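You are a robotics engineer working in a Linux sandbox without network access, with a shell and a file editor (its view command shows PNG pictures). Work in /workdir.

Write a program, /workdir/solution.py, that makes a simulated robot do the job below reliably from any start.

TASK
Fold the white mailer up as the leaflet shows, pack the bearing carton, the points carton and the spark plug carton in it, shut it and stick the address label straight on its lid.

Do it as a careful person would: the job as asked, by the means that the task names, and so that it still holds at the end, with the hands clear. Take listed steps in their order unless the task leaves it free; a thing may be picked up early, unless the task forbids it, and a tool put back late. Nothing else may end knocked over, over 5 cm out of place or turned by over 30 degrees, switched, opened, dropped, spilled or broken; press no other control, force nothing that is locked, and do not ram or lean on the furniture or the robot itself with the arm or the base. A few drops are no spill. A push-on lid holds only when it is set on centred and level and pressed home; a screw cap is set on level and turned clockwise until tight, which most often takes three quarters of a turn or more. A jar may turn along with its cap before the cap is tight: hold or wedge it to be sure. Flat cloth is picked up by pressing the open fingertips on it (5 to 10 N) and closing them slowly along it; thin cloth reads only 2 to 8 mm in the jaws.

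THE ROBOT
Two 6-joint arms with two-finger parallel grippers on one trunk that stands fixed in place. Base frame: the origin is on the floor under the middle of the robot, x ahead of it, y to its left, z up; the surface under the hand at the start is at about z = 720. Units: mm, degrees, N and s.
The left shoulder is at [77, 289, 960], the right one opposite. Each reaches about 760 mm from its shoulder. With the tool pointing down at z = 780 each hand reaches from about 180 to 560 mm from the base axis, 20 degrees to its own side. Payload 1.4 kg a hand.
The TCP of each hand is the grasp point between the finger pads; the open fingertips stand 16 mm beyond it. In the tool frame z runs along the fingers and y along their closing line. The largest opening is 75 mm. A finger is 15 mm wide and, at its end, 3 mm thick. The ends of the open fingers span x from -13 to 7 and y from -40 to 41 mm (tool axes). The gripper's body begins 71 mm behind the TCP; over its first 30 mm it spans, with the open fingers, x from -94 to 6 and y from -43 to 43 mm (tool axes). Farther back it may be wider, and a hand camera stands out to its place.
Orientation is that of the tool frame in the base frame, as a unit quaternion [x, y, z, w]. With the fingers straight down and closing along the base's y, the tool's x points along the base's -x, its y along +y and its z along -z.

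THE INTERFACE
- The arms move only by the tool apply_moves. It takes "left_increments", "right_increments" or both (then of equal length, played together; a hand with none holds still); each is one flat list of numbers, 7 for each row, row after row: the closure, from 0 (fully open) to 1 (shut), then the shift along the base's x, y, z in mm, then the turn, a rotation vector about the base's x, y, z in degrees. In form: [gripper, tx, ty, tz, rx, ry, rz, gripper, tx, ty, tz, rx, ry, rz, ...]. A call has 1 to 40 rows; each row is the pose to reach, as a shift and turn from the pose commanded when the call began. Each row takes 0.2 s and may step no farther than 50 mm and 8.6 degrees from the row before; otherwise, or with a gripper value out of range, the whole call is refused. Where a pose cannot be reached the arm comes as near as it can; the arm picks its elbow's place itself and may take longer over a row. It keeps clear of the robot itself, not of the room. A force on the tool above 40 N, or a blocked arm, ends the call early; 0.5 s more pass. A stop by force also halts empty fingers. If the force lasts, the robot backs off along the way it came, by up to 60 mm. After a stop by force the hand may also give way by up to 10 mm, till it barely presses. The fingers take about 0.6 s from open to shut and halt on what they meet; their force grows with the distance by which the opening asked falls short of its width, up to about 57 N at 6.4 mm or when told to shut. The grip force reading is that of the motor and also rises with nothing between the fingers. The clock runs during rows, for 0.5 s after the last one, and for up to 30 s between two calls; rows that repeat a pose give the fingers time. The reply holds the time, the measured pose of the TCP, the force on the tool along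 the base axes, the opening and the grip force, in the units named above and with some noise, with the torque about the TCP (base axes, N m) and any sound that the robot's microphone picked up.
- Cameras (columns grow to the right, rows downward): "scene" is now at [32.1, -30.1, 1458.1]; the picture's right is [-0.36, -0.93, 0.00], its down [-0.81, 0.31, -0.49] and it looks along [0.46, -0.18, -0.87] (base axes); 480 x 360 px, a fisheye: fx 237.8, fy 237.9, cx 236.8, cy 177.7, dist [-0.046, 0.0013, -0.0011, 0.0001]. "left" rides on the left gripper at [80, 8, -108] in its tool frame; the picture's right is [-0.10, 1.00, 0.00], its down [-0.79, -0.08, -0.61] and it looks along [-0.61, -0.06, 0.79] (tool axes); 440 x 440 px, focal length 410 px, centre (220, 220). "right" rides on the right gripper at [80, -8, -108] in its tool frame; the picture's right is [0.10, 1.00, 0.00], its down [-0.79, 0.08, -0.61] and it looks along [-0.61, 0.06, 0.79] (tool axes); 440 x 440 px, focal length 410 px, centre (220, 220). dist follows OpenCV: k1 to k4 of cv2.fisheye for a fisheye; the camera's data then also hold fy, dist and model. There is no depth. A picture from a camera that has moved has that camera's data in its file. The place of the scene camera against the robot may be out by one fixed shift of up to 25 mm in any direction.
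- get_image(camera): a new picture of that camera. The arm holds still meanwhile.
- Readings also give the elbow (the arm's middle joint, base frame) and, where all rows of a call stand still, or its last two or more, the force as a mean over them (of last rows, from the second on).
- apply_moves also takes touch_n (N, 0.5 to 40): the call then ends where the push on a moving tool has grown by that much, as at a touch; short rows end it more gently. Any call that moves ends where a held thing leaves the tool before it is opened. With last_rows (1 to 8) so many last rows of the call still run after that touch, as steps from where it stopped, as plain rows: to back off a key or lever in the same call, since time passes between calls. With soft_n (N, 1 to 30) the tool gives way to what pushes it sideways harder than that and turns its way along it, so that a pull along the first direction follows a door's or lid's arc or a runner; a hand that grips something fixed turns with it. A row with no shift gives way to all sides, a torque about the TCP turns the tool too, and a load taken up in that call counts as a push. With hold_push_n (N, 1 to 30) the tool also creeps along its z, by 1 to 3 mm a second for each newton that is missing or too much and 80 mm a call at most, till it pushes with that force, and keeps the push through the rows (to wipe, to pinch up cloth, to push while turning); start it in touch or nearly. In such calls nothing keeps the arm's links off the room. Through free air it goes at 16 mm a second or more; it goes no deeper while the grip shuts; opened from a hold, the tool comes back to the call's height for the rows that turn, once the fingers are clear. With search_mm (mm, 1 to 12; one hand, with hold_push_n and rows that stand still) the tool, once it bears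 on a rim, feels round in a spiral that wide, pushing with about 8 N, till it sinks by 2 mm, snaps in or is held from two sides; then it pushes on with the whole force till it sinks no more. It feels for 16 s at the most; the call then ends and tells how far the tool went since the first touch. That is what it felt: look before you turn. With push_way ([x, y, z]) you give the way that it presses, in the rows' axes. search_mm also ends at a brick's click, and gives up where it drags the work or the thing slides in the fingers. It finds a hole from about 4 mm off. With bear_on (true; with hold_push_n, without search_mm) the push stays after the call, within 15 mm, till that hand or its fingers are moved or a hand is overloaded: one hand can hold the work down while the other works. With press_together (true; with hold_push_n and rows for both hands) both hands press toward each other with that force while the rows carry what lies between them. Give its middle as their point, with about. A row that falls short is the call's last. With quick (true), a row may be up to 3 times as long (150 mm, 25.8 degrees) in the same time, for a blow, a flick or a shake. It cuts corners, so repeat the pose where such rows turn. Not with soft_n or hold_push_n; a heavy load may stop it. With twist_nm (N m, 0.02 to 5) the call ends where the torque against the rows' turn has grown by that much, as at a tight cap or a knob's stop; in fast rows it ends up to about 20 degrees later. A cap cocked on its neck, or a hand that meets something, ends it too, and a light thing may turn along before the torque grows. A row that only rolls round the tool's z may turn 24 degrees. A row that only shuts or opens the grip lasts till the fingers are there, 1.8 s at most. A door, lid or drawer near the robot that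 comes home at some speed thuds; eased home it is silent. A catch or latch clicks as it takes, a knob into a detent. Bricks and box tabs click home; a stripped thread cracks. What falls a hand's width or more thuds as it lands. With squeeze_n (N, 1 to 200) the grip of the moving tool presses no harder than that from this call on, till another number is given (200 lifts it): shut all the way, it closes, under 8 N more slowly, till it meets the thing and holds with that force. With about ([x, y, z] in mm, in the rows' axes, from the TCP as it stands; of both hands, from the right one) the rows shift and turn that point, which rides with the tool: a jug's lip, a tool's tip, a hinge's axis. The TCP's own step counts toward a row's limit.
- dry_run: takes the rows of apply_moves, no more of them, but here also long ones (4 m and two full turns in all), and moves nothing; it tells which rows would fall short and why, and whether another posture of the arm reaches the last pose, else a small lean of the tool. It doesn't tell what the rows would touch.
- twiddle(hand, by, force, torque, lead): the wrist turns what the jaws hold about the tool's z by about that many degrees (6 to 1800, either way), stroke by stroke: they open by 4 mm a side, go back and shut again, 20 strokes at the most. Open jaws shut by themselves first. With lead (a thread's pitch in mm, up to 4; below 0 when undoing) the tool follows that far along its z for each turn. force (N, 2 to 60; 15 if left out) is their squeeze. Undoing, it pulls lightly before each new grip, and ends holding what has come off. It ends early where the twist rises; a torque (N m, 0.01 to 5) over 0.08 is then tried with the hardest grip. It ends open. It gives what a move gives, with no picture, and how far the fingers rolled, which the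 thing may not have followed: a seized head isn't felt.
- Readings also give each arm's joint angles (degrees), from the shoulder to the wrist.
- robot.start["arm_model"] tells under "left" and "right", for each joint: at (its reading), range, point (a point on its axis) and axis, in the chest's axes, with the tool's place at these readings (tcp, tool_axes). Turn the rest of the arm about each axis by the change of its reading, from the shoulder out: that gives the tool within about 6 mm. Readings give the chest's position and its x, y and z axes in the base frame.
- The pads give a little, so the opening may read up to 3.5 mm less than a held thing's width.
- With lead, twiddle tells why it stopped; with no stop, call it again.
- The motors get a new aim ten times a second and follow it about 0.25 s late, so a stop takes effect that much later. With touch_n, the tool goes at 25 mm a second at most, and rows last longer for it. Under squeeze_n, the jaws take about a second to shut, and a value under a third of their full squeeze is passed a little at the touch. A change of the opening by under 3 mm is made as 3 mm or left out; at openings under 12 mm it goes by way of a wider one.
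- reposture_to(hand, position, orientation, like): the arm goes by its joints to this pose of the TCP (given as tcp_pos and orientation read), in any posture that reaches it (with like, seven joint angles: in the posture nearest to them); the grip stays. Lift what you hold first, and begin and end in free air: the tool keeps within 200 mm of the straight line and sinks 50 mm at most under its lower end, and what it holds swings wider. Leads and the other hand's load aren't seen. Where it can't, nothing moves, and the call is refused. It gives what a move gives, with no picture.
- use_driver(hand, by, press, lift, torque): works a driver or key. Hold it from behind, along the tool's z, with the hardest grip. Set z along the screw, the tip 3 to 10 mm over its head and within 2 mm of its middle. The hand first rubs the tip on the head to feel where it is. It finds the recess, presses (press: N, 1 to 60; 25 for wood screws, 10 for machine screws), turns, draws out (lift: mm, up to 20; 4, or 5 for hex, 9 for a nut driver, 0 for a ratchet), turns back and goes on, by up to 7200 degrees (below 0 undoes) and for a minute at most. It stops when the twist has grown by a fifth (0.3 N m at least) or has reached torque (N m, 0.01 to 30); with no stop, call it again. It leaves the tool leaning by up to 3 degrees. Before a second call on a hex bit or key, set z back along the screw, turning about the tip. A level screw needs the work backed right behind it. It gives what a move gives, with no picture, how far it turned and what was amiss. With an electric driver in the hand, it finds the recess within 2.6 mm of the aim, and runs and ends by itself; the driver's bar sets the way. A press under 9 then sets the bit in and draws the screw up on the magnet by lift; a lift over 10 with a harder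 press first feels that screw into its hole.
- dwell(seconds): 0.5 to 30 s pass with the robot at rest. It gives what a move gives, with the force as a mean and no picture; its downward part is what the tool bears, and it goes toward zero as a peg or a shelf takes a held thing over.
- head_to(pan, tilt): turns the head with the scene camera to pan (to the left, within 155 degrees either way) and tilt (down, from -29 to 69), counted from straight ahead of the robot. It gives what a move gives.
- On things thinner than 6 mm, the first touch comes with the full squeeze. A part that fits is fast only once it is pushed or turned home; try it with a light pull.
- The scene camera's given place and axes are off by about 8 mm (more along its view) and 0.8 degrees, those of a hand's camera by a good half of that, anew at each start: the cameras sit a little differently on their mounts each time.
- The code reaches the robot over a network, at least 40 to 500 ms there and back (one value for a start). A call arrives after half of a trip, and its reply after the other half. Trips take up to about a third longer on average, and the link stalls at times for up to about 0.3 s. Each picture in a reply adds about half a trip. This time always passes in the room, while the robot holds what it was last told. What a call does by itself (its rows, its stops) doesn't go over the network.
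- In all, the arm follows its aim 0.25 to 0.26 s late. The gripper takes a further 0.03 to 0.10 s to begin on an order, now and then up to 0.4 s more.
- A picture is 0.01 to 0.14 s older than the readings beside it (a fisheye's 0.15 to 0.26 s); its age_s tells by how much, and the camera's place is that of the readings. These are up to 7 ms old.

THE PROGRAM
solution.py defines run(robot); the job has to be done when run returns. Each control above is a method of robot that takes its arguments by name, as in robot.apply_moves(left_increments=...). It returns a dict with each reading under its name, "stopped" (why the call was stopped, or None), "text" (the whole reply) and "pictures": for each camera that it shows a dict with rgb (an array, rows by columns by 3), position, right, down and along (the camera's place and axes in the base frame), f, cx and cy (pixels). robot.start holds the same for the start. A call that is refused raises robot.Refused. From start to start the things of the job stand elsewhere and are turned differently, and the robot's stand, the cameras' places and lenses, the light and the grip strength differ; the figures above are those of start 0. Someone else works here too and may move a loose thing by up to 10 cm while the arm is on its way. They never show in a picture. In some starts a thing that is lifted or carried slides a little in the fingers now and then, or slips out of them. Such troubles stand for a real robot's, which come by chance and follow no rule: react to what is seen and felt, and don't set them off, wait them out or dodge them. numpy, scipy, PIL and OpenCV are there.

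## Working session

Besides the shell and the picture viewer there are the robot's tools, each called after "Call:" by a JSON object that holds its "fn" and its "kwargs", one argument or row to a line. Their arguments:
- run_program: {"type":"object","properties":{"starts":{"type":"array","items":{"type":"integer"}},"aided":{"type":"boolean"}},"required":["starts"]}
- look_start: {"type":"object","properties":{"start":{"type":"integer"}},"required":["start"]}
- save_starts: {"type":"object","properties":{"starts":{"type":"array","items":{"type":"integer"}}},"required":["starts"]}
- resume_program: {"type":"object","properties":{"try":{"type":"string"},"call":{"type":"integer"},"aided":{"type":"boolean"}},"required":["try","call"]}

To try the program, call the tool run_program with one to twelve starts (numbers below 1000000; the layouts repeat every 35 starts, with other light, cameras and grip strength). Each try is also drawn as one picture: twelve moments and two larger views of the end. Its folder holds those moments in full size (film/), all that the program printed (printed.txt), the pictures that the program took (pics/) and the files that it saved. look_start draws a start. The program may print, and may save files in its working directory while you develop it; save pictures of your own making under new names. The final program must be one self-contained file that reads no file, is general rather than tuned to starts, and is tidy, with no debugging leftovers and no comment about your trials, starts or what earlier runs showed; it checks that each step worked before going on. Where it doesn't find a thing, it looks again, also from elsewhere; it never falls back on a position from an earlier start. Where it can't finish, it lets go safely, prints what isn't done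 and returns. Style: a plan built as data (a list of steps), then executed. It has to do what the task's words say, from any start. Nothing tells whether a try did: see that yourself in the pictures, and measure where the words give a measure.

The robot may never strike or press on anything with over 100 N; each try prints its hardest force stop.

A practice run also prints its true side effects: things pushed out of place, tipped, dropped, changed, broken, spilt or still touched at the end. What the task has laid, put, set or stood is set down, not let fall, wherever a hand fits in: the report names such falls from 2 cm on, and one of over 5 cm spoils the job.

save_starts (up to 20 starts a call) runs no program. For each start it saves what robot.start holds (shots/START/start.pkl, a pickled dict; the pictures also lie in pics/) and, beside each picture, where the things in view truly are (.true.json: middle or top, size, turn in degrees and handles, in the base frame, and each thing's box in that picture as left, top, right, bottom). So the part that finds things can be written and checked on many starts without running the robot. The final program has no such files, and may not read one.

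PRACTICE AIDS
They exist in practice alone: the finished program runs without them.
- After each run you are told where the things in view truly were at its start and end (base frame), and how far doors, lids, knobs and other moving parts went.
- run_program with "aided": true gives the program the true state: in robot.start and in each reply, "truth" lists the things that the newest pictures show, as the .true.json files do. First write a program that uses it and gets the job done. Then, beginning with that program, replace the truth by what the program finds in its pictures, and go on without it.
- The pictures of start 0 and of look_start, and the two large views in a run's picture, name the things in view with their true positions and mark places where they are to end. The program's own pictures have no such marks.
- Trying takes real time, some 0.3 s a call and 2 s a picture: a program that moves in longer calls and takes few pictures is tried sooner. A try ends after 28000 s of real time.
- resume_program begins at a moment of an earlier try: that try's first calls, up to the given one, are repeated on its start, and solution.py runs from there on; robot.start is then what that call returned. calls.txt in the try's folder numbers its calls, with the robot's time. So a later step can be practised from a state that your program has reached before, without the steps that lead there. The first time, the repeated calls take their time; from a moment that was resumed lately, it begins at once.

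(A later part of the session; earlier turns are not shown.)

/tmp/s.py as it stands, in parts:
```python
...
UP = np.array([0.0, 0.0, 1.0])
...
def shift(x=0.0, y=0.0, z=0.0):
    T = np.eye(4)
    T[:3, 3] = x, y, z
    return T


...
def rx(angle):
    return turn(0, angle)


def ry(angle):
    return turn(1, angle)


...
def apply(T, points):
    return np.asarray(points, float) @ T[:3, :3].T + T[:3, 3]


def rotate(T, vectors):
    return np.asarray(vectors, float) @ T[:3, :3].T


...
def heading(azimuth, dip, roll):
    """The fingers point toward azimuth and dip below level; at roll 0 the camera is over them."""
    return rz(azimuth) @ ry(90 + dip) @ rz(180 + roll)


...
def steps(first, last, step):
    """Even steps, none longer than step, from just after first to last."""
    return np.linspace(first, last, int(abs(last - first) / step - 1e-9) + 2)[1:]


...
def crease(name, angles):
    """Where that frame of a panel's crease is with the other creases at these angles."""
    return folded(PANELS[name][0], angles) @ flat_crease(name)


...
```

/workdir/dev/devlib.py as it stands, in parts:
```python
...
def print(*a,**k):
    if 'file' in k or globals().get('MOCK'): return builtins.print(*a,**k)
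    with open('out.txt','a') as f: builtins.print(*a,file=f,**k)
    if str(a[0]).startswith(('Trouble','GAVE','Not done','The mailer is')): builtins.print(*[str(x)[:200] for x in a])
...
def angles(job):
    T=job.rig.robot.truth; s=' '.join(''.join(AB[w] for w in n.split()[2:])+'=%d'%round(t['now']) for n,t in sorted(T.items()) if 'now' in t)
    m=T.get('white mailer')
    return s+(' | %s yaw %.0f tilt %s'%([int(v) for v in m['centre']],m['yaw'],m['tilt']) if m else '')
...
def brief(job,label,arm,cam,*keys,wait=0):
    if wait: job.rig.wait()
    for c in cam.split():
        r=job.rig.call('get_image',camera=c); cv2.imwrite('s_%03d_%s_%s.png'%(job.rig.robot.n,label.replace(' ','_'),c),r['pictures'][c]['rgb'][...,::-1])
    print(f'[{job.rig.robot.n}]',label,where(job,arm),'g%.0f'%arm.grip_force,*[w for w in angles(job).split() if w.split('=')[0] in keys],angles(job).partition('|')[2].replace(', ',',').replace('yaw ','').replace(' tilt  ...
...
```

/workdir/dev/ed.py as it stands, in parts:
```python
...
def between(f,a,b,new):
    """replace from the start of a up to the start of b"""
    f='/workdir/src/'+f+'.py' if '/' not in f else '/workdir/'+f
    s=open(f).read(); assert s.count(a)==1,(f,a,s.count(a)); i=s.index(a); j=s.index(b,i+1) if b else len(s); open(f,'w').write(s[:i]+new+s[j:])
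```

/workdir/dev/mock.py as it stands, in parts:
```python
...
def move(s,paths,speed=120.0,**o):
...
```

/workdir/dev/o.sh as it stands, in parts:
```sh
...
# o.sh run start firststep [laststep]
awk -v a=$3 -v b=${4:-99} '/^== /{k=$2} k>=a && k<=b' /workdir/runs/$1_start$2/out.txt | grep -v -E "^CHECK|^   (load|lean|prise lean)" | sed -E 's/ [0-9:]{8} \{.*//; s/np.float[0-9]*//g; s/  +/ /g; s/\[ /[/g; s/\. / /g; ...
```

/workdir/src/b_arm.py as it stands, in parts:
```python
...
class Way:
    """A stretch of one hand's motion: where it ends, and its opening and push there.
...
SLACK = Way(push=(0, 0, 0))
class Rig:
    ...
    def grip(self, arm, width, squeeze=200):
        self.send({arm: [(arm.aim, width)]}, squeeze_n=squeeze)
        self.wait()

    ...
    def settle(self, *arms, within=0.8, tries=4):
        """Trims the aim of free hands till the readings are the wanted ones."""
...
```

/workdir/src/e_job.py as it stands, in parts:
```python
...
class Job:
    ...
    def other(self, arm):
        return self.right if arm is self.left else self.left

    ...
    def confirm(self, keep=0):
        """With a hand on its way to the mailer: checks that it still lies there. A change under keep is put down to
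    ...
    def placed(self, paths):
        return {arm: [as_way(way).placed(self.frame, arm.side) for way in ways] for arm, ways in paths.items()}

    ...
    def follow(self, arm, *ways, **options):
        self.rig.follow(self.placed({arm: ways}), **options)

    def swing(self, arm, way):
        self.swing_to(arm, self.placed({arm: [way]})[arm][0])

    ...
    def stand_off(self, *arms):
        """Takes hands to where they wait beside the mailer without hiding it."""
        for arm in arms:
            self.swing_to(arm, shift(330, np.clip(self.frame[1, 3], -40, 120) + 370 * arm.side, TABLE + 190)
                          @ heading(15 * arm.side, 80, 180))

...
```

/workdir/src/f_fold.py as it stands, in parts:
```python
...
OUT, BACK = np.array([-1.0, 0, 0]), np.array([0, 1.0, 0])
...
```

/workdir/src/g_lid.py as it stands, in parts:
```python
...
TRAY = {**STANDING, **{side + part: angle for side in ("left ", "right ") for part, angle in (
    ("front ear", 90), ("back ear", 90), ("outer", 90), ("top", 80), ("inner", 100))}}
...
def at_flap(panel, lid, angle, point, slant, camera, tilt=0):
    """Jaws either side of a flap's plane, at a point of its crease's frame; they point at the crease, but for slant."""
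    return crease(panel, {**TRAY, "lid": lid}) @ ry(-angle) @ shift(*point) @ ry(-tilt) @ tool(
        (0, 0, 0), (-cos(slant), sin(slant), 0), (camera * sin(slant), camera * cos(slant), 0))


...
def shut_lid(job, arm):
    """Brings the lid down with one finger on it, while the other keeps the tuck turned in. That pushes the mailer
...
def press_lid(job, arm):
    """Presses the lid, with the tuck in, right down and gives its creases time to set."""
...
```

```bash
cd /workdir && cat src/b_box.py; grep -n "def best_angle" -B2 -A75 src/c_see.py | head -150
```

```text
# ---------------------------------------------------------------- the mailer

def mirrored(half):
    return list(half) + [(-x, y) for x, y in half[::-1] if x]


def flipped(outline, sx=1, sy=1):
    return [(sx * x, sy * y) for x, y in outline[::sx * sy]]


def list_panels():
    """Each panel of the flat blank: its parent, a point of its crease, the way it runs from there, its outline."""
    panels = {
        "floor": (None, None, None, mirrored([(103.3, -61.5), (103.3, 61.5)])),
        "front": ("floor", (0, -61.5), (0, -1), mirrored(
            [(0, -111.5), (4, -112.3), (7.2, -114.5), (9.3, -118), (10, -122.3), (99.8, -122.3), (99.8, -61.5)])),
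        "back": ("floor", (0, 61.5), (0, 1), mirrored([(99.8, 61.5), (99.8, 122.4)])),
        "lid": ("back", (0, 122.4), (0, 1), mirrored([(92, 122.4), (92, 242.4)])),
        "tuck": ("lid", (0, 242.4), (0, 1), mirrored(
            [(87.8, 242.4), (87.8, 277), (86.3, 283.5), (82, 290), (76, 294.8), (68, 297.3)]))}
    ear = [(99.8, 64.3), (153.7, 64.3), (157.6, 68), (157.6, 104.2), (133, 118.4), (99.8, 120.7)]
    for side, s in (("left", -1), ("right", 1)):
        for name, parent, x, outline in (
                ("front ear", "front", 99.8, flipped(ear, 1, -1)), ("back ear", "back", 99.8, ear),
                ("outer", "floor", 103.3, [(103.3, -63.3), (164.3, -63.3), (164.3, 63.3), (103.3, 63.3)]),
                ("top", side + " outer", 164.3, [(164.3, -59), (171.1, -59), (171.1, 59), (164.3, 59)]),
                ("inner", side + " top", 171.1, [(171.1, -59), (230.3, -56), (230.3, 56), (171.1, 59)]),
                ("wing", "lid", 92, [(92, 123.5), (97, 123.5), (101, 126.7), (109, 130.6), (115.3, 135.3), (121.7, 141.5),
                                     (133.6, 157), (144.2, 176), (144.2, 217.7), (92, 235.8)])):
            panels[side + " " + name] = parent, (s * x, 0), (s, 0), flipped(outline, s)
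    return panels


PANELS = list_panels()


def flat_crease(name):
    """A frame on a panel's crease in the flat blank: x runs out along the panel, z to the mailer's inside."""
    _, point, way, _ = PANELS[name]
    return shift(*point, CARD / 2) @ rz(np.degrees(np.arctan2(way[1], way[0])))


def folded(name, angles):
    """The pose that takes a panel's points from the flat blank to their place with the creases at these angles."""
    if PANELS[name][0] is None:
        return np.eye(4)
    return crease(name, angles) @ ry(-angles.get(name, 0.0)) @ inv(flat_crease(name))


def crease(name, angles):
    """Where that frame of a panel's crease is with the other creases at these angles."""
    return folded(PANELS[name][0], angles) @ flat_crease(name)


341-
342-
343:def best_angle(view, frame, angles, name, tried):
344-    """Of some angles of a crease, the one at which the mailer best covers the card that is seen."""
345-    card = np.interp(view.blue - view.red, (0, 0.63, 0.95, 1.2), (0, 1, 1, 0)) * (view.light > 0.75)
346-    evidence = (card - 0.55) * view.free
347-    scores = [(view.cover(mailer_faces(frame, {**angles, name: a})) * evidence).sum() - 0.05 * abs(a - angles.get(name, 0))
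348-              for a in tried]
349-    return tried[int(np.argmax(scores))]
350-
351-
352-def fit_mailer(view, frame, angles, spreads):
353-    """The mailer's frame and angles, of which those in spreads are unsure by so much; and the share that fits."""
354-    frame_of = lambda x: shift(*x[:2]) @ frame @ rz(x[2])
355-    angles_of = lambda x: {**angles, **dict(zip(spreads, x[3:]))}
356-    x, _, share = fit_shape(
357-        view, view.card, lambda x: mailer_faces(frame_of(x), angles_of(x)),
358-        np.r_[0, 0, 0, [angles.get(name, 0.0) for name in spreads]], (10, 10, 4, *spreads.values()), (4, 3, 2, 2))
359-    return frame_of(x), angles_of(x), share
360-
361-
```

```bash
cd /workdir && for f in runs/1[01][0-9]_start*/out.txt; do awk -v n=$(basename $(dirname $f)) '/^== /{k=$2} k==19 && /stop|STOP|short|Trouble/ {print n, prev; print n, $0} {prev=$0}' $f | sed -E 's/np.float[0-9]*//g; s/  +/ /g' | cut -c1-200; done | head -60; sed -n 1,58p dev/devlib.py
```

```text
103_start10 [1389] a46 r [-24.9 -24.9 118.1] F[-1.7 -3.1 5.2] w34 g9 bW=91 fW=90 Llidwing=103 lid=49 tuck=115 [448,0,721] -89
103_start10 [1390] STOP stopped in row 3 (right hand): the held thing left the tool; the commanded pose is now the measured one
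103_start10 [1390] STOP stopped in row 3 (right hand): the held thing left the tool; the commanded pose is now the measured one
103_start10 stop dev ('l', array([ 0.9, -1.6, 1.6, 5.2, -2.9, 0.2]), array([31., 6.]), array([17., 66., 62., 33., 47., 23.])) ('r', array([-1.5, 0.5, 0.1, -2.7, 7.2, -2. ]), array([37., 8.]), array([ 
103_start10 [1402] p90 r [-23.5 -49.9 74.5] F[ 9. -2.3 20.3] w61 g0 bW=91 fW=90 Llidwing=103 lid=74 tuck=102 [430,-2,721] -81
103_start10 Trouble as I tried to shut the lid: the lid doesn't go down.
103_start10 [1424] at [419. -5.] -80.8 share 0.53 
103_start10 Trouble as I tried to shut the lid: the mailer isn't seen as it should be.
103_start10 [1446] at [419. -6.] -80.9 share 0.56 
103_start10 Trouble as I tried to shut the lid: the mailer has been moved.
103_start23 [1607] t113 r [-25.3 20.8 154.3] F[-0.6 -1.1 3.5] w46 g1 bW=91 fW=90 Llidwing=103 lid=14 tuck=111 [440,2,721] -89
103_start23 [1609] STOP stopped in row 1 (right hand): the held thing left the tool; the commanded pose is now the measured one
103_start23 [1609] STOP stopped in row 1 (right hand): the held thing left the tool; the commanded pose is now the measured one
103_start23 stop dev ('l', array([ 0.4, -2.1, 1.6, 0.7, 0.2, 0.5]), array([12., 1.]), array([16., 67., 61., 36., 45., 21.])) ('r', array([-0.2, 2.5, 1.2, -2.4, 3.7, -1.1]), array([34., 4.]), array([ 3
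103_start23 [1618] a53 r [-22.6 -29.5 107.4] F[-3.1 -4.1 4.4] w33 g3 bW=90 fW=90 Llidwing=103 lid=57 tuck=115 [441,1,721] -88
103_start23 [1619] STOP stopped in row 3 (right hand): the held thing left the tool; the commanded pose is now the measured one
103_start23 [1619] STOP stopped in row 3 (right hand): the held thing left the tool; the commanded pose is now the measured one
103_start23 stop dev ('l', array([ 1. , -0.9, 0.8, 7.1, -3.3, 0.2]), array([35., 8.]), array([16., 65., 62., 35., 45., 22.])) ('r', array([-1.4, -0.5, -0.3, -3.8, 6.8, -1.9]), array([41., 9.]), array(
103_start24 [1558] t113 r [-24.5 25.4 151. ] F[ 0.3 -2.6 5.6] w46 g4 bW=91 fW=90 Llidwing=103 lid=12 tuck=115 [444,7,721] -88
103_start24 [1560] STOP stopped in row 1 (right hand): the held thing left the tool; the commanded pose is now the measured one
103_start24 [1560] STOP stopped in row 1 (right hand): the held thing left the tool; the commanded pose is now the measured one
103_start24 stop dev ('l', array([ 0.6, -1.6, 0.9, 1. , 0.4, 0.5]), array([11., 1.]), array([16., 72., 51., 46., 48., 21.])) ('r', array([-0.3, 3.2, -0.1, -1.6, 2.4, -1. ]), array([32., 3.]), array([ 
103_start33 [1572] t113 r [-21.4 23.1 145.3] F[ 2.4 -3.9 3.9] w45 g2 bW=91 Llidwing=103 lid=11 Rlidwing=103 tuck=115 [440,92,721] -89
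103_start33 [1574] STOP stopped in row 1 (right hand): the held thing left the tool; the commanded pose is now the measured one
103_start33 [1574] STOP stopped in row 1 (right hand): the held thing left the tool; the commanded pose is now the measured one
103_start33 stop dev ('l', array([ 0.3, -1.5, 0.6, 1.5, -0.7, 0.7]), array([14., 1.]), array([ 7., 67., 60., 49., 45., 6.])) ('r', array([-1. , 6.6, -6.9, 3.7, 3.2, -1. ]), array([39., 4.]), array([ 3
104_start11 [1415] a20 r [-34. 19.8 164.3] F[-0.3 -1.8 9.5] w35 g13 bW=91 fW=90 Llidwing=103 lid=27 tuck=115 [426,0,721] -89
104_start11 [1416] STOP stopped in row 2 (right hand): the held thing left the tool; the commanded pose is now the measured one
104_start11 [1416] STOP stopped in row 2 (right hand): the held thing left the tool; the commanded pose is now the measured one
104_start11 stop dev ('l', array([ 0.5, -1.5, 0.2, 2.6, -1.3, 0.8]), array([17., 2.]), array([16., 65., 64., 36., 45., 19.])) ('r', array([-0. , 0.8, 2.7, -3.9, 5.8, -0.2]), array([31., 6.]), array([ 
104_start19 [1464] a66 r [-20.4 -37.3 87.8] F[ 2. -6.8 4.2] w34 g6 bW=91 fW=90 Llidwing=103 lid=65 tuck=115 [445,6,721] -89
104_start19 [1465] STOP stopped in row 8 (right hand): the held thing left the tool; the commanded pose is now the measured one
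104_start19 [1465] STOP stopped in row 8 (right hand): the held thing left the tool; the commanded pose is now the measured one
104_start19 stop dev ('l', array([ 0.8, -0.4, 1.1, 3.1, -0.4, 0.2]), array([18., 4.]), array([16., 68., 56., 41., 46., 19.])) ('r', array([-2.6, 2.3, -3.2, 5.1, -1.8, 0.1]), array([19., 5.]), array([ 
104_start22 [1482] t113 r [-24.5 19.5 148.6] F[ 2.5 -3.8 3.8] w46 g1 bW=91 fW=90 Llidwing=103 lid=20 Rlidwing=103 tuck=115 [448,71,721] -90
104_start22 [1484] STOP stopped in row 1 (right hand): the held thing left the tool; the commanded pose is now the measured one
104_start22 [1484] STOP stopped in row 1 (right hand): the held thing left the tool; the commanded pose is now the measured one
104_start22 stop dev ('l', array([ 0.5, -1.4, 1. , 0.9, -0.3, 0.8]), array([11., 1.]), array([ 9., 68., 57., 47., 46., 6.])) ('r', array([-1.5, 5.6, -4.7, 1.1, 3.5, -1.3]), array([42., 4.]), array([ 3
104_start23 [1524] t113 r [-26.3 24.5 152.2] F[ 0.4 -3.6 2.9] w46 g6 bW=91 fW=90 Llidwing=103 lid=11 tuck=115 [443,1,721] -88
104_start23 [1526] STOP stopped in row 1 (right hand): the held thing left the tool; the commanded pose is now the measured one
104_start23 [1526] STOP stopped in row 1 (right hand): the held thing left the tool; the commanded pose is now the measured one
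104_start23 stop dev ('l', array([ 0.7, -1.3, 0.4, 1.4, 0.2, 0.7]), array([12., 1.]), array([16., 66., 62., 35., 46., 22.])) ('r', array([-0.4, 2.5, 0.3, -1.6, 3.7, -0.8]), array([32., 4.]), array([ 2
104_start26 [1564] a66 r [-25.1 -37.7 89.2] F[ 2.2 -6.1 5.9] w34 g5 bW=91 fW=90 Llidwing=103 lid=67 tuck=115 [432,13,721] -90
104_start26 [1566] STOP stopped in row 1 (right hand): the held thing left the tool; the commanded pose is now the measured one
104_start26 [1566] STOP stopped in row 1 (right hand): the held thing left the tool; the commanded pose is now the measured one
104_start26 stop dev ('l', array([-0.1, 3. , -3.4, 2.2, 0.5, -1.1]), array([14., 1.]), array([16., 69., 53., 47., 45., 17.])) ('r', array([-0.8, 2.3, -0.1, 3.9, 1.2, 0.8]), array([34., 7.]), array([ 4
104_start28 [1541] a66 r [-22.2 -35.8 88.8] F[ 2.2 -6.5 4.8] w35 g16 bW=91 fW=90 Llidwing=103 lid=65 tuck=116 [427,-2,721] -89
104_start28 [1542] STOP stopped in row 8 (right hand): the held thing left the tool; the commanded pose is now the measured one
104_start28 [1542] STOP stopped in row 8 (right hand): the held thing left the tool; the commanded pose is now the measured one
104_start28 stop dev ('l', array([ 0.8, -0.4, 0.4, 3.7, -0.3, 0.1]), array([17., 4.]), array([16., 65., 62., 39., 46., 23.])) ('r', array([-1.2, 2.2, -0.7, 1.7, 1. , 0.4]), array([23., 4.]), array([ 4
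104_start31 [1494] a66 r [-20.4 -38.7 86.4] F[ 2.3 -7.2 6. ] w34 g11 bW=91 fW=90 Llidwing=103 lid=66 tuck=116 [434,10,722] -89
104_start31 [1495] STOP stopped in row 8 (right hand): the held thing left the tool; the commanded pose is now the measured one
104_start31 [1495] STOP stopped in row 8 (right hand): the held thing left the tool; the commanded pose is now the measured one
104_start31 stop dev ('l', array([ 0.8, -0.4, 0.4, 3.5, -1.3, 1. ]), array([19., 4.]), array([16., 69., 55., 45., 47., 19.])) ('r', array([-1.4, 2.1, -1.8, 2.9, 0.7, 0.3]), array([19., 4.]), array([ 4
104_start32 [1538] a59 r [-21.5 -29.7 96.5] F[-1.2 -2.4 1.8] w34 g4 bW=91 fW=90 Llidwing=103 lid=62 Rlidwing=103 tuck=115 [447,47,721] -91
104_start32 [1539] STOP stopped in row 3 (right hand): the held thing left the tool; the commanded pose is now the measured one
104_start32 [1539] STOP stopped in row 3 (right hand): the held thing left the tool; the commanded pose is now the measured one
104_start32 stop dev ('l', array([ 2. , 1.1, 1.8, 7.1, -1.1, 0.2]), array([48., 10.]), array([11., 64., 64., 39., 46., 12.])) ('r', array([-1.3, 1.6, 0. , -3.6, 4. , -1.5]), array([25., 5.]), array([ 
105_start35 [1603] a66 r [-25.5 -36.3 88. ] F[ 2.1 -6.6 5.3] w34 g8 bW=91 fW=90 Llidwing=103 lid=67 tuck=115 [440,8,721] -88
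105_start35 [1605] STOP stopped in row 1 (right hand): the held thing left the tool; the commanded pose is now the measured one
import pickle, os, sys, copyreg, time
REAL={}
import builtins
def print(*a,**k):
    if 'file' in k or globals().get('MOCK'): return builtins.print(*a,**k)
    with open('out.txt','a') as f: builtins.print(*a,file=f,**k)
    if str(a[0]).startswith(('Trouble','GAVE','Not done','The mailer is')): builtins.print(*[str(x)[:200] for x in a])
np.set_printoptions(precision=1,suppress=True,linewidth=200)
class Spy:
    """dev wrapper: counts calls, keeps the newest truth"""
    def __init__(s,robot,n=0): s.r=robot; s.n=n; s.start=robot.start; s.Refused=robot.Refused; s.truth={t['name']:t for t in robot.start.get('truth',[])}; s.last=robot.start
    def __getattr__(s,k):
        def f(**a):
            t0=time.time(); r=getattr(s.r,k)(**a); s.n+=1; s.last=r; REAL[k]=REAL.get(k,0)+time.time()-t0
            s.truth={t['name']:t for t in r.get('truth',[])}
            for key in r:
                if 'sound' in key or 'hear' in key or 'short' in key or 'reach' in key: print('   [%d] %s: %s'%(s.n,key,r[key]))
            for line in r.get('text','').splitlines():
                if re.search('click|thud|heard|crack',line): print('   [%d] TEXT'%s.n,line[:200])
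            if r.get('stopped'): print('   [%d] STOP'%s.n,r['stopped'])
            return r
        return f
def _arm(name,d):
    a=Arm.__new__(Arm); a.__dict__.update(d); return a
class P(pickle.Pickler):
    def persistent_id(s,o):
        if isinstance(o,Spy): return 'spy'
        if isinstance(o,(type,type(_arm))) and globals().get(o.__name__) is o: return 'cls:'+o.__name__
    def reducer_override(s,o):
        if globals().get(type(o).__name__) is type(o) and not isinstance(o,(type,Spy)): return copyreg._reconstructor,(type(o),object,None),o.__dict__
        return NotImplemented
def save(job,name):
    spy=job.rig.robot; job.assume=None
    with open(f'ck_{name}.pkl','wb') as f: P(f).dump((job,spy.n))
    print('CHECKPOINT',name,'call',spy.n)
def restore(robot,run,name):
    spy=Spy(robot)
    class U(pickle.Unpickler):
        def persistent_load(s,pid): return spy if pid=='spy' else globals()[pid[4:]]
    job,spy.n=U(open(f'/workdir/runs/{run}/ck_{name}.pkl','rb')).load()
    for a in job.arms: a.push=np.r_[a.push,np.zeros(6-len(a.push))]; a.extra=getattr(a,'extra',np.zeros(3)); a.adrift=getattr(a,'adrift',False)
    JOBS[:]=[job]; job.rig.jolts=[]; job.held=None; job.firmer={}; job.pinch=getattr(job,'pinch',None)
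    for a in job.arms: a.load=getattr(a,'load',0)
    return job
JOBS=[]
AB={'left':'L','right':'R','front':'f','back':'b','outer':'out','inner':'in','wall':'W','ear':'E','lid':'lid','wing':'wing','top':'top','tuck':'tuck','flap':''}
def angles(job):
    T=job.rig.robot.truth; s=' '.join(''.join(AB[w] for w in n.split()[2:])+'=%d'%round(t['now']) for n,t in sorted(T.items()) if 'now' in t)
    m=T.get('white mailer')
    return s+(' | %s yaw %.0f tilt %s'%([int(v) for v in m['centre']],m['yaw'],m['tilt']) if m else '')
def where(job,arm):
    B=np.eye(4) if job.frame is None else job.frame
    return "%s %s F%s w%.0f"%(arm.name[0],apply(inv(B),arm.tip[:3,3]),rotate(inv(B),arm.force),arm.opening)
def show(job,label,*cams):
    job.rig.wait()
    for c in cams:
        r=job.rig.call('get_image',camera=c); cv2.imwrite('s_%03d_%s_%s.png'%(job.rig.robot.n,label.replace(' ','_'),c),r['pictures'][c]['rgb'][...,::-1])
    print(f'[{job.rig.robot.n}]',label,*[where(job,a) for a in job.arms if a.tip[2,3]<915 or abs(a.tip[1,3])<400],'|',angles(job))
```

```bash
cd /workdir && sed -n 1,215p src/c_see.py; sed -n '/^def go(/,/^def [a-z_]*(/p;/^def play(/,/^def [a-z_]*(/p;/^def log_view/,/^def [a-z_]*(/p' dev/devlib.py
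```

```text
# ---------------------------------------------------------------- pictures

def sample(image, uv):
    return map_coordinates(image, [uv[..., 1], uv[..., 0]], order=1, cval=0.0)


def blur(image, sigma):
    return cv2.GaussianBlur(np.asarray(image, np.float32), (0, 0), sigma)


def grown(mask, size):
    """A mask widened by so many cells, or narrowed if that is below 0."""
    disc = cv2.getStructuringElement(cv2.MORPH_ELLIPSE, (2 * abs(size) + 1,) * 2)
    return (cv2.dilate if size > 0 else cv2.erode)(mask.astype(np.uint8), disc) > 0


class View:
    """A picture with the pose of the camera that took it. Its colours are measured against the table's."""

    def __init__(self, picture):
        self.pose = pose_of(picture["position"], picture["right"], picture["down"], picture["along"])
        self.focal = np.array([picture["f"], picture.get("fy", picture["f"])])
        self.centre = np.array([picture["cx"], picture["cy"]]) - 0.5
        self.fisheye = [] if picture.get("dist") is None else list(picture["dist"])
        #@ self.rgb=picture["rgb"]
        r, g, b = rgb = np.moveaxis(blur(picture["rgb"], 0.7) + 3, 2, 0)
        brown = (1.6 * b < r) & (r < 2.7 * b) & (1.2 * g < r) & (r < 1.75 * g) & (g > 50)
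        r, g, b = rgb / np.float32(np.median(rgb[:, brown], 1) if brown.sum() > 2000 else (125, 85, 60))[:, None, None]
        self.light, self.red, self.blue = g, np.log(r / g), np.log(b / g)
        self.card = (b - r) / 1.4                               # 1 on white card, 0 on the table
        self.foreign = np.minimum(np.hypot(self.red, self.blue) / 0.42, 1)
        self.free = np.ones_like(g)                             # 0 where the picture tells nothing

    def project(self, points, pose=None):
        p = apply(inv(self.pose if pose is None else pose), points)
        if not self.fisheye:
            return p[..., :2] / np.maximum(p[..., 2:], 1.0) * self.focal + self.centre
        radius = np.maximum(np.hypot(p[..., 0], p[..., 1]), 1e-9)
        angle = np.arctan2(radius, p[..., 2])
        bent = angle * np.polyval([*self.fisheye[::-1], 1], angle ** 2)
        return p[..., :2] * (bent / radius)[..., None] * self.focal + self.centre

    def plan(self, image, height=0.0):
        """An image of this view as it falls on the map's grid at a height over the table."""
        uv = self.project(GRID + (TABLE + height) * UP).astype(np.float32)
        return cv2.remap(np.asarray(image, np.float32), uv[..., 0], uv[..., 1], cv2.INTER_LINEAR)

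    def hide(self, middles, radii):
        """Marks what lies behind some balls as not seen."""
        self.free = self.free.copy()
        for middle, radius in zip(middles, radii):
            ray = middle - self.pose[:3, 3]
            if ray @ self.pose[:3, 2] > 20:
                across = unit(np.cross(ray, self.pose[:3, 0]))
                ring = [cos(a) * across + sin(a) * np.cross(unit(ray), across) for a in range(0, 360, 30)]
                cv2.fillConvexPoly(self.free, self.project(middle + (radius + 6) * np.array(ring)).round().astype(np.int32), 0)

    def cover(self, faces, zoom=1):
        """The pixels that some faces cover. A face is a pose and an outline in its plane z = 0."""
        mask = np.zeros(np.multiply(self.free.shape, zoom), np.uint8)
        for T, polygon in faces:
            ring = np.c_[polygon, np.zeros(len(polygon))]
            ring = np.linspace(ring, np.roll(ring, -1, 0), 3, endpoint=False, axis=1).reshape(-1, 3)
            uv = np.clip((self.project(apply(T, ring)) + 0.5) * zoom - 0.5, -9000, 9000)
            cv2.fillPoly(mask, [np.round(uv * 8).astype(np.int32)], 1, shift=3)
        return mask


PITCH = 5.0
GRID = np.stack(np.meshgrid(np.arange(-150, 1101, PITCH), np.arange(-800, 801, PITCH), 0), -1)[:, :, 0]


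def cell(points):
    """The map's column and row of points."""
    return (np.asarray(points)[..., :2] - GRID[0, 0, :2]) / PITCH


def peak(plan):
    """The highest value on a map, and its place."""
    return plan.max(), GRID.reshape(-1, 3)[plan.argmax()]


def rectangle(length, width):
    return mirrored([(length / 2, -width / 2), (length / 2, width / 2)])


def cuboid(T, size):
    """The faces of a block that stands with the middle of its foot at T."""
    x, y, z = size
    T = T @ shift(z=z / 2)
    return [(T @ facing @ shift(z=s * depth / 2), outline) for s in (-1, 1) for facing, depth, outline in (
        (rz(0), z, rectangle(x, y)), (rx(90), y, rectangle(x, z)), (ry(90), x, rectangle(z, y)))]


def edge_points(polygon, step=4.0):
    """Points along a counter-clockwise outline in the plane z = 0, and the outward normals there."""
    corners = np.c_[polygon, np.zeros(len(polygon))]
    runs = np.roll(corners, -1, 0) - corners
    counts = (np.linalg.norm(runs, axis=1) / step).astype(int)
    shares = np.concatenate([(np.arange(count) + 0.5) / count for count in counts if count])
    corners, runs = np.repeat(corners, counts, 0), np.repeat(runs, counts, 0)
    return corners + shares[:, None] * runs, unit(np.cross(runs, UP))


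def placed_edges(poses, points, normals):
    """Edge points, their normals and their tangents, each taken to the base frame by its pose."""
    turned = lambda vectors: (poses[..., :3, :3] @ vectors[..., None])[..., 0]
    return turned(points) + poses[..., :3, 3], turned(normals), turned(np.cross(UP, normals))


def seen_edges(view, points, normals, tangents):
    """The pixels of edge points, and the way outward across the edge there."""
    uv = view.project(points)
    across, along = (unit(view.project(points + way) - uv + 1e-9) for way in (normals, tangents))
    return uv, unit(across - along * (across * along).sum(1, keepdims=True) + 1e-9)


def outline(view, faces, step=4.0):
    """The edge points that lie on the faces' common outline in a view: their faces' numbers, the points, their normals."""
    edges = [edge_points(polygon, step) for _, polygon in faces]
    numbers = np.repeat(np.arange(len(faces)), [len(points) for points, _ in edges])
    points, normals = (np.vstack(part) for part in zip(*edges))
    uv, across = seen_edges(view, *placed_edges(np.array([T for T, _ in faces])[numbers], points, normals))
    mask = view.cover(faces, 3)
    outside = np.all([map_coordinates(mask, 3 * (uv + d * across).T[::-1] + 1, order=0, cval=1) == 0 for d in (0.6, 1.8, 3)], 0)
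    return numbers[outside], points[outside], normals[outside]


def seek(view, parts, frame, reach, yaws, step):
    """Tries a grid of shifts and turns of frame for the one at which outlines stand out best.

    Each part is an image and a function that gives, for a frame, faces that are bright in it.
    """
    pixels = step * view.focal[0] / np.linalg.norm(frame[:3, 3] - view.pose[:3, 3])
    parts = [(blur(image, 0.7 * pixels), faces_at) for image, faces_at in parts]
    line = np.arange(-int(reach / step), int(reach / step) + 1) * step
    shifts, best = np.array([(x, y, 0) for x in line for y in line]), (-np.inf, frame)
    for yaw in yaws:
        scores = np.zeros(len(shifts))
        for image, faces_at in parts:
            faces = faces_at(frame @ rz(yaw))
            numbers, points, normals = outline(view, faces, 2 * step)
            edges = placed_edges(np.array([T for T, _ in faces])[numbers], points, normals)
            uv, across = view.project(edges[0] + shifts[:, None]), 1.3 * pixels * seen_edges(view, *edges)[1]
            fall = (sample(image, uv - across) - sample(image, uv + across)) * sample(view.free, uv + across)
            scores += fall.sum(1) / max(len(points), 1)
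        if scores.max() > best[0]:
            best = scores.max(), shift(*shifts[scores.argmax()]) @ frame @ rz(yaw)
    return best[1]


def find_edges(view, image, edges, reach):
    """Seeks, across each edge, the steepest outward fall of image: which are found, where, and the way across."""
    uv, across = seen_edges(view, *edges)
    offsets = np.arange(-reach - 1, reach + 1.01, 0.25)
    line = uv[:, None] + across[:, None] * offsets[:, None]
    profile = sample(image, line)
    fall = profile[:, :-8] - profile[:, 8:]
    best = fall.argmax(1)
    found = (fall.max(1) > 0.15) & (sample(view.free, line).min(1) > 0.99) & (best > 0) & (best < fall.shape[1] - 1)
    return found, uv + across * offsets[4:-4][best][:, None], across


def fit_shape(view, image, faces_at, x, spread, reaches):
    """Fits the parameters x of faces_at(x), which may move by about spread, to the outline in an image.

    Gives the parameters, the information on them and the share of the visible outline that fits.
    """
    prior, spread = np.array(x, float), np.array(spread, float)
    for reach in reaches:
        numbers, points, normals = outline(view, faces_at(x))
        edges_at = lambda x: placed_edges(np.array([T for T, _ in faces_at(x)])[numbers], points, normals)
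        found, seen, across = find_edges(view, image, edges_at(x), reach)
        if found.sum() < 12:
            return prior, np.zeros((len(x), len(x))), 0.0
        misses = lambda x: ((view.project(edges_at(x)[0][found]) - seen[found]) * across[found]).sum(1)
        slope = (np.array([misses(x + d) for d in np.eye(len(x)) * 0.01]) - misses(x)).T / 0.01
        for _ in range(3):
            miss = misses(x)
            weight = 1 / (1 + (miss / (0.25 * reach)) ** 2)
            information = slope.T @ (weight[:, None] * slope)
            x = x - np.linalg.solve(information + np.diag(spread ** -2), slope.T @ (weight * miss) + (x - prior) / spread ** 2)
    uv, across = seen_edges(view, *edges_at(x))
    visible = np.minimum(*(sample(view.free, uv + d * across) for d in (-reach - 1, reach + 1))) > 0.99
    return x, information, (np.abs(misses(x)) < 0.5 * reach).sum() / max(visible.sum(), 1)


def fit_place(view, image, faces_at, frame, rise=0.01):
    """Fits the place and turn of a level thing, and its height by about rise: its frame, and the share that fits."""
    frame_of = lambda x: shift(*x[:3]) @ frame @ rz(x[3])
    x, _, share = fit_shape(view, image, lambda x: faces_at(frame_of(x)), np.zeros(4), (20, 20, rise, 10),
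                            (3, 2, 2) if view.fisheye else (10, 7, 5, 3, 3))
    return frame_of(x), share


# ---------------------------------------------------------------- finding things

BLANK = mirrored([
    (0, -111.5), (4, -112.3), (7.2, -114.5), (9.3, -118), (10, -122.3), (99.5, -122.3), (100, -120.5), (133, -118),
    (157.6, -104.1), (157.6, -68), (153.7, -64.3), (153.7, -63.3), (165, -63.3), (165, -59), (230.3, -56), (230.3, -44),
    (233, -43), (233, -22), (230.3, -21), (230.3, 21), (233, 22), (233, 43), (230.3, 44), (230.3, 56), (165, 59.2),
    (165, 63.3), (153.7, 63.3), (153.7, 64.3), (157.6, 68), (157.6, 104.3), (133, 118.7), (101, 120.8), (100, 122.4),
    (97, 123.5), (101, 126.7), (109, 130.6), (115.3, 135.3), (121.7, 141.5), (133.6, 157), (144.2, 176), (144.2, 217.7),
    (94, 235.2), (93.5, 242.5), (87.8, 242.5), (87.8, 277), (86.3, 283.5), (82, 290), (76, 294.8), (68, 297.3), (0, 297.3)])
LABEL, FEEDER = (90, 60), (118, 120, 75)


def blank_faces(frame):
    return [(frame @ shift(z=CARD), BLANK)]


def label_faces(frame):
    """The label's frame lies at its middle; x runs from its free end into the feeder."""
    return [(frame, rectangle(*LABEL))]

def log_view(job,view,name):
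    if globals().get('MOCK'): return
    spy=job.rig.robot; p=spy.last['pictures'][name]
    pickle.dump(dict(picture=p,pose=view.pose,free=np.packbits(view.free>0),truth=spy.truth,frame=job.frame,angles=job.angles),open('v_%04d_%s.pkl'%(spy.n,name),'wb'))
def short(n): return ''.join(AB[w] for w in n.split())
def play(robot,first=0,last=99,source=None):
    """dev driver: steps first..last, a checkpoint after each"""
    job=restore(robot,*source) if source else Job(Spy(robot)); JOBS[:]=[job]; job.assume={}
    cs=job.cartons; job.cartons=job.all=getattr(job,'all',list(cs)); plan=make_plan(job); job.cartons=cs
    for k,step in list(enumerate(plan))[first:last+1]:
        print('==',k,step.title,time.strftime('%H:%M:%S'),{a:round(b) for a,b in REAL.items()},'cpu %.0f'%time.process_time()); REAL.clear(); LEANS.clear(); LOADS.clear(); job.assume=dict(job.angles)
        ok=carry_out(job,step)
        if LEANS: print('   lean',max(LEANS,key=lambda l:l[1]))
        if LOADS: print('   load',max(LOADS,key=lambda l:l[1]))
        if not ok: print('GAVE UP',step.title); show(job,'failed','scene','left','right'); return job
        save(job,'s%d'%k)
    if last>=len(plan)-1: job.park(); show(job,'end','scene'); print('The mailer is done')
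    return job

def auto(robot):
def go(robot,last=99,count=None):
    source,first=auto(robot)
    return play(robot,first,last if count is None else first+count-1,source)
```

```bash
cd /workdir && grep CHECKPOINT runs/111_start155/out.txt | tail -7; sed -n '/^def auto/,/^def go/p' dev/devlib.py; cd dev; python3 - <<'E'
from ed import *
between('g_lid','def shut_lid(job, arm):','def press_lid(job, arm):','''def shut_lid(job, arm):
    """Brings the lid down with one finger on it, while the other keeps the tuck turned in. That pushes the mailer
    back, so the other hand backs it up. After a miss, the lid starts from where it has sprung back to."""
    helper, rest = job.other(arm), job.angles["lid"] if job.angles["lid"] > 15 and job.setbacks else 0

    def jaws(lid, point, tilt, slant, width, finger):
        T = at_flap("tuck", lid, 0, (point[0], -24, point[2]), slant, 1, tilt)
        return T @ shift(0, -finger * np.sign(T[:3, 1] @ rotate(rx(lid), -BACK)) * width / 2, 0)

    def push(lid, along, onto):
        return rotate(crease("tuck", {**TRAY, "lid": lid}), (-along, 0, onto))

    def tucking(tuck):
        lid, tilt, slant, width, along, onto = between(tuck, (
            (58, -5, 12, -48, 58, 0, 0), (62, 5, 5, -46, 58, 1.5, 0.4), (70, 13, 0, -42, 58, 3, 0.2),
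            (82, 15, -10, -38, 58, 4.3, 0), (95, 14, -18, -35, 54, 5.5, -0.3), (113, 14, -28, -35, 46, 6.6, -0.6)))
        lid, onto = rest + lid * (1 - rest / 130), onto - along * rest / 400
        return Way(jaws(lid, apply(ry(-tuck), (40, 0, -1.4)), tilt, slant, width, 1), width, push(lid, along, onto))

    def astride(lid, width, along=7.0):
        onto = np.interp(lid - rest, (14, 30), (0, 2.2 - along / 7))
        return Way(jaws(lid, (-30, 0, -1.4), -30, -35, width, -1), width, push(lid, along, onto), loose=push(lid, 1, 0))

    def pressing(lid, width=66):
        return Way(jaws(lid, (-30, 0, -1.4), -10 - 0.7 * lid, -35, width, -1), width, -3.5 * UP)

    def backing(force=0.0, off=0.0):
        return Way(shift(-26 - off, 68 + off / 2, 46 + off) @ heading(-3, 45, 90), 0, -force * BACK, loose=BACK)

    def backed(way):
        job.rig.follow(job.placed({arm: [way], helper: [backing(max(0.8, way.push[1] - 0.5))]}), most=3)

    #@ K=('lid','tuck','Llidwing','Rlidwing','fW','bW'); base={**TRAY,'tuck':58,'left wing':104,'right wing':104}; job.assume={**base,'lid':rest-5}; TOUCH.update(['lid','front','tuck']); print('   rest',rest)
    tucks, alone = (58, 60, 62, 66, *steps(66, 113, 6), 113), 2 if rest else 13
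    over = lambda side, up: shift(*rotate(rx(rest), (-side, 0, up))) @ tucking(58).tip
    job.swing(helper, backing(off=70))
    job.swing(arm, Way(over(50, 25), 58))
    job.confirm()
    job.move(arm, over(0, 14))
    job.rig.settle(arm)
    #@ brief(job,'before',arm,arm.name,*K)
    for tuck in tucks[:alone]:
        #@ job.assume={**base,'lid':rest+np.interp(tuck,(58,62,70),(-5,5,14))*(1-rest/130),'tuck':tuck}
        job.follow(arm, tucking(tuck), most=3)
        #@ brief(job,'t%d'%tuck,arm,arm.name*int(tuck in(62,113)),*K,wait=0)
    job.move(helper, shift(0, 14) @ backing().tip, backing(0.8), speed=80)
    for tuck in tucks[alone:]:
        #@ job.assume={**base,'lid':rest+np.interp(tuck,(58,62,70),(-5,5,14))*(1-rest/130),'tuck':tuck}
        backed(tucking(tuck))
        #@ brief(job,'t%d'%tuck,arm,arm.name*int(tuck in(62,113)),*K,wait=0)
    job.rig.grip(arm, 33)
    #@ brief(job,'backed',helper,helper.name,*K); brief(job,'   ',arm,'',wait=0)
    for lid in steps(min(14 + 0.89 * rest, 59), 66, 7):
        #@ job.assume={**base,'lid':lid,'tuck':114}
        if arm.grip_force < 5 and arm.width > 25:
            job.rig.grip(arm, arm.width - 3.3)
        #@ if MISS.get(job.setbacks) and lid>50: job.rig.grip(arm,66); break
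        backed(astride(lid, arm.width))
        #@ brief(job,'a%d'%lid,arm,arm.name*int(lid>65),*K,wait=0)
    job.rig.move(job.placed({arm: [Way(pressing(68, arm.width).tip, push=push(68, 2, 3))], helper: [backing(1.0)]}), 60)
    job.move(helper, Way(shift(0, 14) @ backing().tip, push=(0, 0, 0)), backing(off=70))
    #@ brief(job,'turned',arm,arm.name,*K,wait=0)
    for lid in (70, 74, 78, 83, 88, 90):
        #@ job.assume={**base,'lid':lid,'tuck':np.interp(lid,(70,90),(104,90))}
        job.follow(arm, pressing(lid), most=2, speed=50)
        #@ brief(job,'p%d'%lid,arm,arm.name*int(lid==78),*K,wait=0)
        #@ if lid>=MISS.get(job.setbacks,99): break
        if (arm.tip - arm.wanted)[2, 3] > 12:
            break
    job.move(arm, SLACK, shift(z=80) @ pressing(lid).tip, speed=40)
    job.angles.update(lid=85, tuck=95)
    job.stand_off(arm, helper)


''')
E
grep -n "^def press_lid" -B3 -A2 ../src/g_lid.py; grep -n "STRICT" devlib.py shape.py mock.py | head; cat ed.py; sed -n 1,200p mock.py | cut -c1-220 | head -80
```

```text
CHECKPOINT s17 call 1345
CHECKPOINT s18 call 1405
CHECKPOINT s19 call 1475
CHECKPOINT s20 call 1498
CHECKPOINT s21 call 1532
CHECKPOINT s22 call 1594
CHECKPOINT s23 call 1617
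def auto(robot):
    """the checkpoint whose time matches this resumed start"""
    import glob
    t=robot.start['t']; best=None
    if t<0.5: return None,0
    for f in sorted(glob.glob('/workdir/runs/*/out.txt')):
        d=os.path.dirname(f)
        if not os.path.exists(d+'/calls.txt') or not glob.glob(d+'/ck_*'): continue
        T={int(l.split()[0]):float(l.split()[1]) for l in open(d+'/calls.txt') if l[0].isdigit()}
        for name,n in re.findall(r'CHECKPOINT (\S+) call (\d+)',open(f).read()):
            if int(n) in T and (best is None or abs(T[int(n)]-t)<=best[0]): best=abs(T[int(n)]-t),os.path.basename(d),name
    print('RESUMED',best)
    return best[1:],int(re.search(r'\d+',best[2]).group())+1
def popped(default=None):
    import fcntl
    with open('/workdir/dev/queue.txt','r+') as f:
        fcntl.flock(f,fcntl.LOCK_EX); L=f.read().splitlines(); f.seek(0); f.truncate(); f.write('\n'.join(L[1:]))
    print('PARAMS',L[:1]); return eval(L[0]) if L else default
X={}
def go(robot,last=99,count=None):
184-    job.stand_off(arm, helper)
185-
186-
187:def press_lid(job, arm):
188-    """Presses the lid, with the tuck in, right down and gives its creases time to set."""
189-    job.locate()
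devlib.py:125:STRICT=False
def sub(f,a,b,n=1):
    f='/workdir/src/'+f+'.py' if '/' not in f else '/workdir/'+f
    s=open(f).read(); assert a in s,(f,a); assert n==0 or s.count(a)==1,(f,a,s.count(a)); open(f,'w').write(s.replace(a,b))
def between(f,a,b,new):
    """replace from the start of a up to the start of b"""
    f='/workdir/src/'+f+'.py' if '/' not in f else '/workdir/'+f
    s=open(f).read(); assert s.count(a)==1,(f,a,s.count(a)); i=s.index(a); j=s.index(b,i+1) if b else len(s); open(f,'w').write(s[:i]+new+s[j:])
"""offline run of the plan with an ideal robot and ideal sight: mock.py layouts [first last] ; V=1 for clearances"""
import sys,os,time,numpy as np
sys.path.insert(0,'/workdir/dev'); os.makedirs('/tmp/mock',exist_ok=True); os.chdir('/tmp/mock')
from lay import layout
G={'__name__':'sol'}; exec(compile(open(os.environ.get('SOL','/workdir/solution.py')).read(),'solution.py','exec'),G); globals().update({k:v for k,v in G.items() if not k.startswith('__') and k!='print'})
G['MOCK']=True; V=int(os.environ.get('V',0))
def call(s,control,**a):
    for arm in s.arms: arm.q=arm.goal.copy(); arm.opening=arm.width or (60 if any(f.name=="prise" for f in __import__("traceback").extract_stack()) else 2)
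    s.heard+='click'; return {'stopped':None}
Rig.call=call; Rig.wait=lambda s,seconds=0:None; Rig.settle=lambda s,*a,**k:None
G['brief']=G['show']=G['save']=G['check_held']=G['log_view']=lambda *a,**k:None
Job.look=lambda s,arm=None:type('V',(),dict(foreign=None,light=0,free=1,project=lambda s,p:p,cover=lambda s,f:np.zeros((9,9))))(); G['is_white']=lambda *a:False; Carton.match=lambda s,v,f,*a,**k:(f,1); Job.locate=lambda 
Job.fit=lambda s,v,f,u:(f,{'lid':90},1); Job.find=lambda s,finder,what:s.label if what=='label' else finder.__self__.frame
Carton.find=lambda s,v,w:s.frame; Carton.note=0; G['fit_place']=lambda v,i,f,frame,rise=0:(frame,1); G['seek']=lambda v,p,f,*a:f; Carton.coloured=lambda *a:(1,0)
G['sample']=(lambda f:lambda im,uv:f(im,uv) if np.ndim(im) else np.ones(uv.shape[:2],np.float32))(sample)
def links(side,q):
    P=chain(side,q)[1]
    return np.vstack([np.linspace(P[2],P[3],16),np.linspace(P[3],P[4],5)])
def cloud(side,q,w,fingers):
    p,n=hand_cloud(side,w); keep=np.ones(len(p),bool) if fingers else ~np.isin(n,('f1','f2'))
    return apply(chain(side,q)[0],p[keep]),n[keep]
def hgap(qa,wa,qb,wb,fingers):
    if np.linalg.norm((chain(1,qa)[0]-chain(-1,qb)[0])[:3,3])>480: return 999,''
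    a,na=cloud(1,qa,wa,fingers); b,nb=cloud(-1,qb,wb,fingers); la,lb=links(1,qa),links(-1,qb); ta,tb=cKDTree(a),cKDTree(b)
    d,i=ta.query(b,distance_upper_bound=120); j=d.argmin(); out=[(d[j],na[min(i[j],len(a)-1)]+'/'+nb[j])]
    d,i=ta.query(lb); out.append((d.min()-35,na[i[d.argmin()]]+'/link')); d,i=tb.query(la); out.append((d.min()-35,'link/'+nb[i[d.argmin()]]))
    out.append((cKDTree(la).query(lb)[0].min()-70,'link/link'))
    return min(out)
_send=Rig.send; _move=G['_rmove']
BL=[]
def move(s,paths,speed=120.0,**o):
    BL.clear()
    before={arm:(arm.goal,arm.aim,arm.width) for arm in s.arms}; sent={}; n0=len(LEANS); trace={arm:[] for arm in s.arms}; give=Arm.give
    def g(arm,q,f):
        if sys._getframe(1).f_code.co_name=='move': trace[arm].append(q); BL.append((round(40+6*max(1.3*np.linalg.norm(f[:3])-1.5,0)-12-gap(chain(arm.side,q)[0],chain(arm.side,q+give(arm,q,1.3*f))[0])[0]),arm.name[0],rou
        return give(arm,q,f)
    Arm.give=g; Rig.send=lambda s,aims,**o:sent.update(aims)
    try: _move(s,paths,speed,**o)
    finally: Arm.give=give; Rig.send=_send
    n=max(map(len,sent.values())); job=JOBS[0]; notes={}; gc=gw=gm=(999,'')
    things=[(c.name[:5],cKDTree(face_points(c.faces(c.frame),5))) for c in job.cartons]+[('feeder',cKDTree(face_points(feeder_faces(job.label),6)))]
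    for k in sorted(set(range(0,n,max(1,n//int(os.environ.get("N",6)))))|{n-1}) if V else ():
        st=[(trace[a][k],*sent[a][k]) if a in sent else before[a] for a in s.arms]
        true=[x[0]+a.bent(x[0],a.errors) for a,x in zip(s.arms,st)]
        gc=min(gc,hgap(st[0][1],st[0][2],st[1][1],st[1][2],False)); gw=min(gw,hgap(true[0],st[0][2],true[1],st[1][2],True))
        if len(sent)==1:
            i=int(s.left in sent); gm=min(gm,(*hgap(st[0][i],st[0][2],st[1][1-i],st[1][2],False),k,n))
        for a,x in zip(s.arms,st):
            if a not in sent: continue
            dq=np.abs(x[1]-x[0]).max()
            if dq>11: notes[a.name[0]+' LOAD']=min(notes.get(a.name[0]+' LOAD',(99,)),(-dq,''))
            p=apply(a.tip_at(x[0])@inv(TIP),hand_cloud(a.side,x[2])[0][::3])
            for nm,tree in things:
                d=tree.query(p,distance_upper_bound=9)[0].min()
                if d<8 and not any(f.name in('pick','set_down','pack','move_aside','put_down') and getattr(sys._getframe(i).f_locals.get('carton'),'name','')[:5]==nm for i,f in enumerate(__import__('traceback').extract_s
            ang=getattr(job,'assume',None)
            if ang is not None and V>1:
                for c in clearances(a.side,a.tip_at(x[0]),x[2],ang((k+1)/n) if callable(ang) else ang,job.frame,near=6):
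                    key,_,v=c.partition('='); key,_,at=key.partition('@'); key=a.name[0]+' '+key
                    if 'ROOM' not in key: notes[key]=min(notes.get(key,(99,)),(float(v.split()[0]) if v else 0,at))
    for a in sent: a.aim,a.width=sent[a][-1]
    call(s,'')
    t=' '.join((['MIX %.0f %s %d/%d'%gm] if gm[0]<30 else [])+['cmd %.0f %s'%gc]*int(gc[0]<25)+['true %.0f %s'%gw]*int(gw[0]<15)+['[%s%s %.0f]'%(k,'@'+v[1] if v[1] else '',v[0]) for k,v in notes.items()])
    lean=max(LEANS[n0:],key=lambda l:l[1],default=('',0))
    if lean[1]>(5 if V else 10): t+=' lean %s %.0f'%lean
    if min(BL)[0]<8: t+=' BLOCK %d %s %s'%min(BL)
    if t: print('    %s:'%'/'.join('%s%d'%(f.name[:9],f.lineno) for f in __import__('traceback').extract_stack()[-4:] if f.filename=='solution.py' and f.name not in ('move','follow','swing','draw_back','swing_to')),t)
Rig.follow=lambda s,paths,most=6,speed=80,**o:move(s,paths,speed,**o)
Rig.move=move
_drag=drag; _shove=shove
def drag(job,T): print('    drag',T[:2,3].round(),round(yaw_of(T))); _drag(job,T)
def shove(job,a,T): print('    shove',a.name,T[:2,3].round(),round(yaw_of(T))); _shove(job,a,T)
G['drag']=drag; G['shove']=shove
#MAIN
first,last=map(int,sys.argv[2:4]) if len(sys.argv)>3 else (0,99)
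for n in eval('['+sys.argv[1]+']'):
    class R: start=pickle.load(open(f'/workdir/shots/{n}/start.pkl','rb')); Refused=KeyError
    job=Job(Spy(R())); JOBS[:]=[job]; T=layout(n); t0=time.time()
    fr=lambda name,d,turn=0:on_table(*T[name]['centre'][:2],T[name]['yaw']+turn) if name in T else on_table(*d)
    job.frame=fr('white mailer',None); job.label=shift(z=75)@fr('address label',(560,-330,0),90)
```

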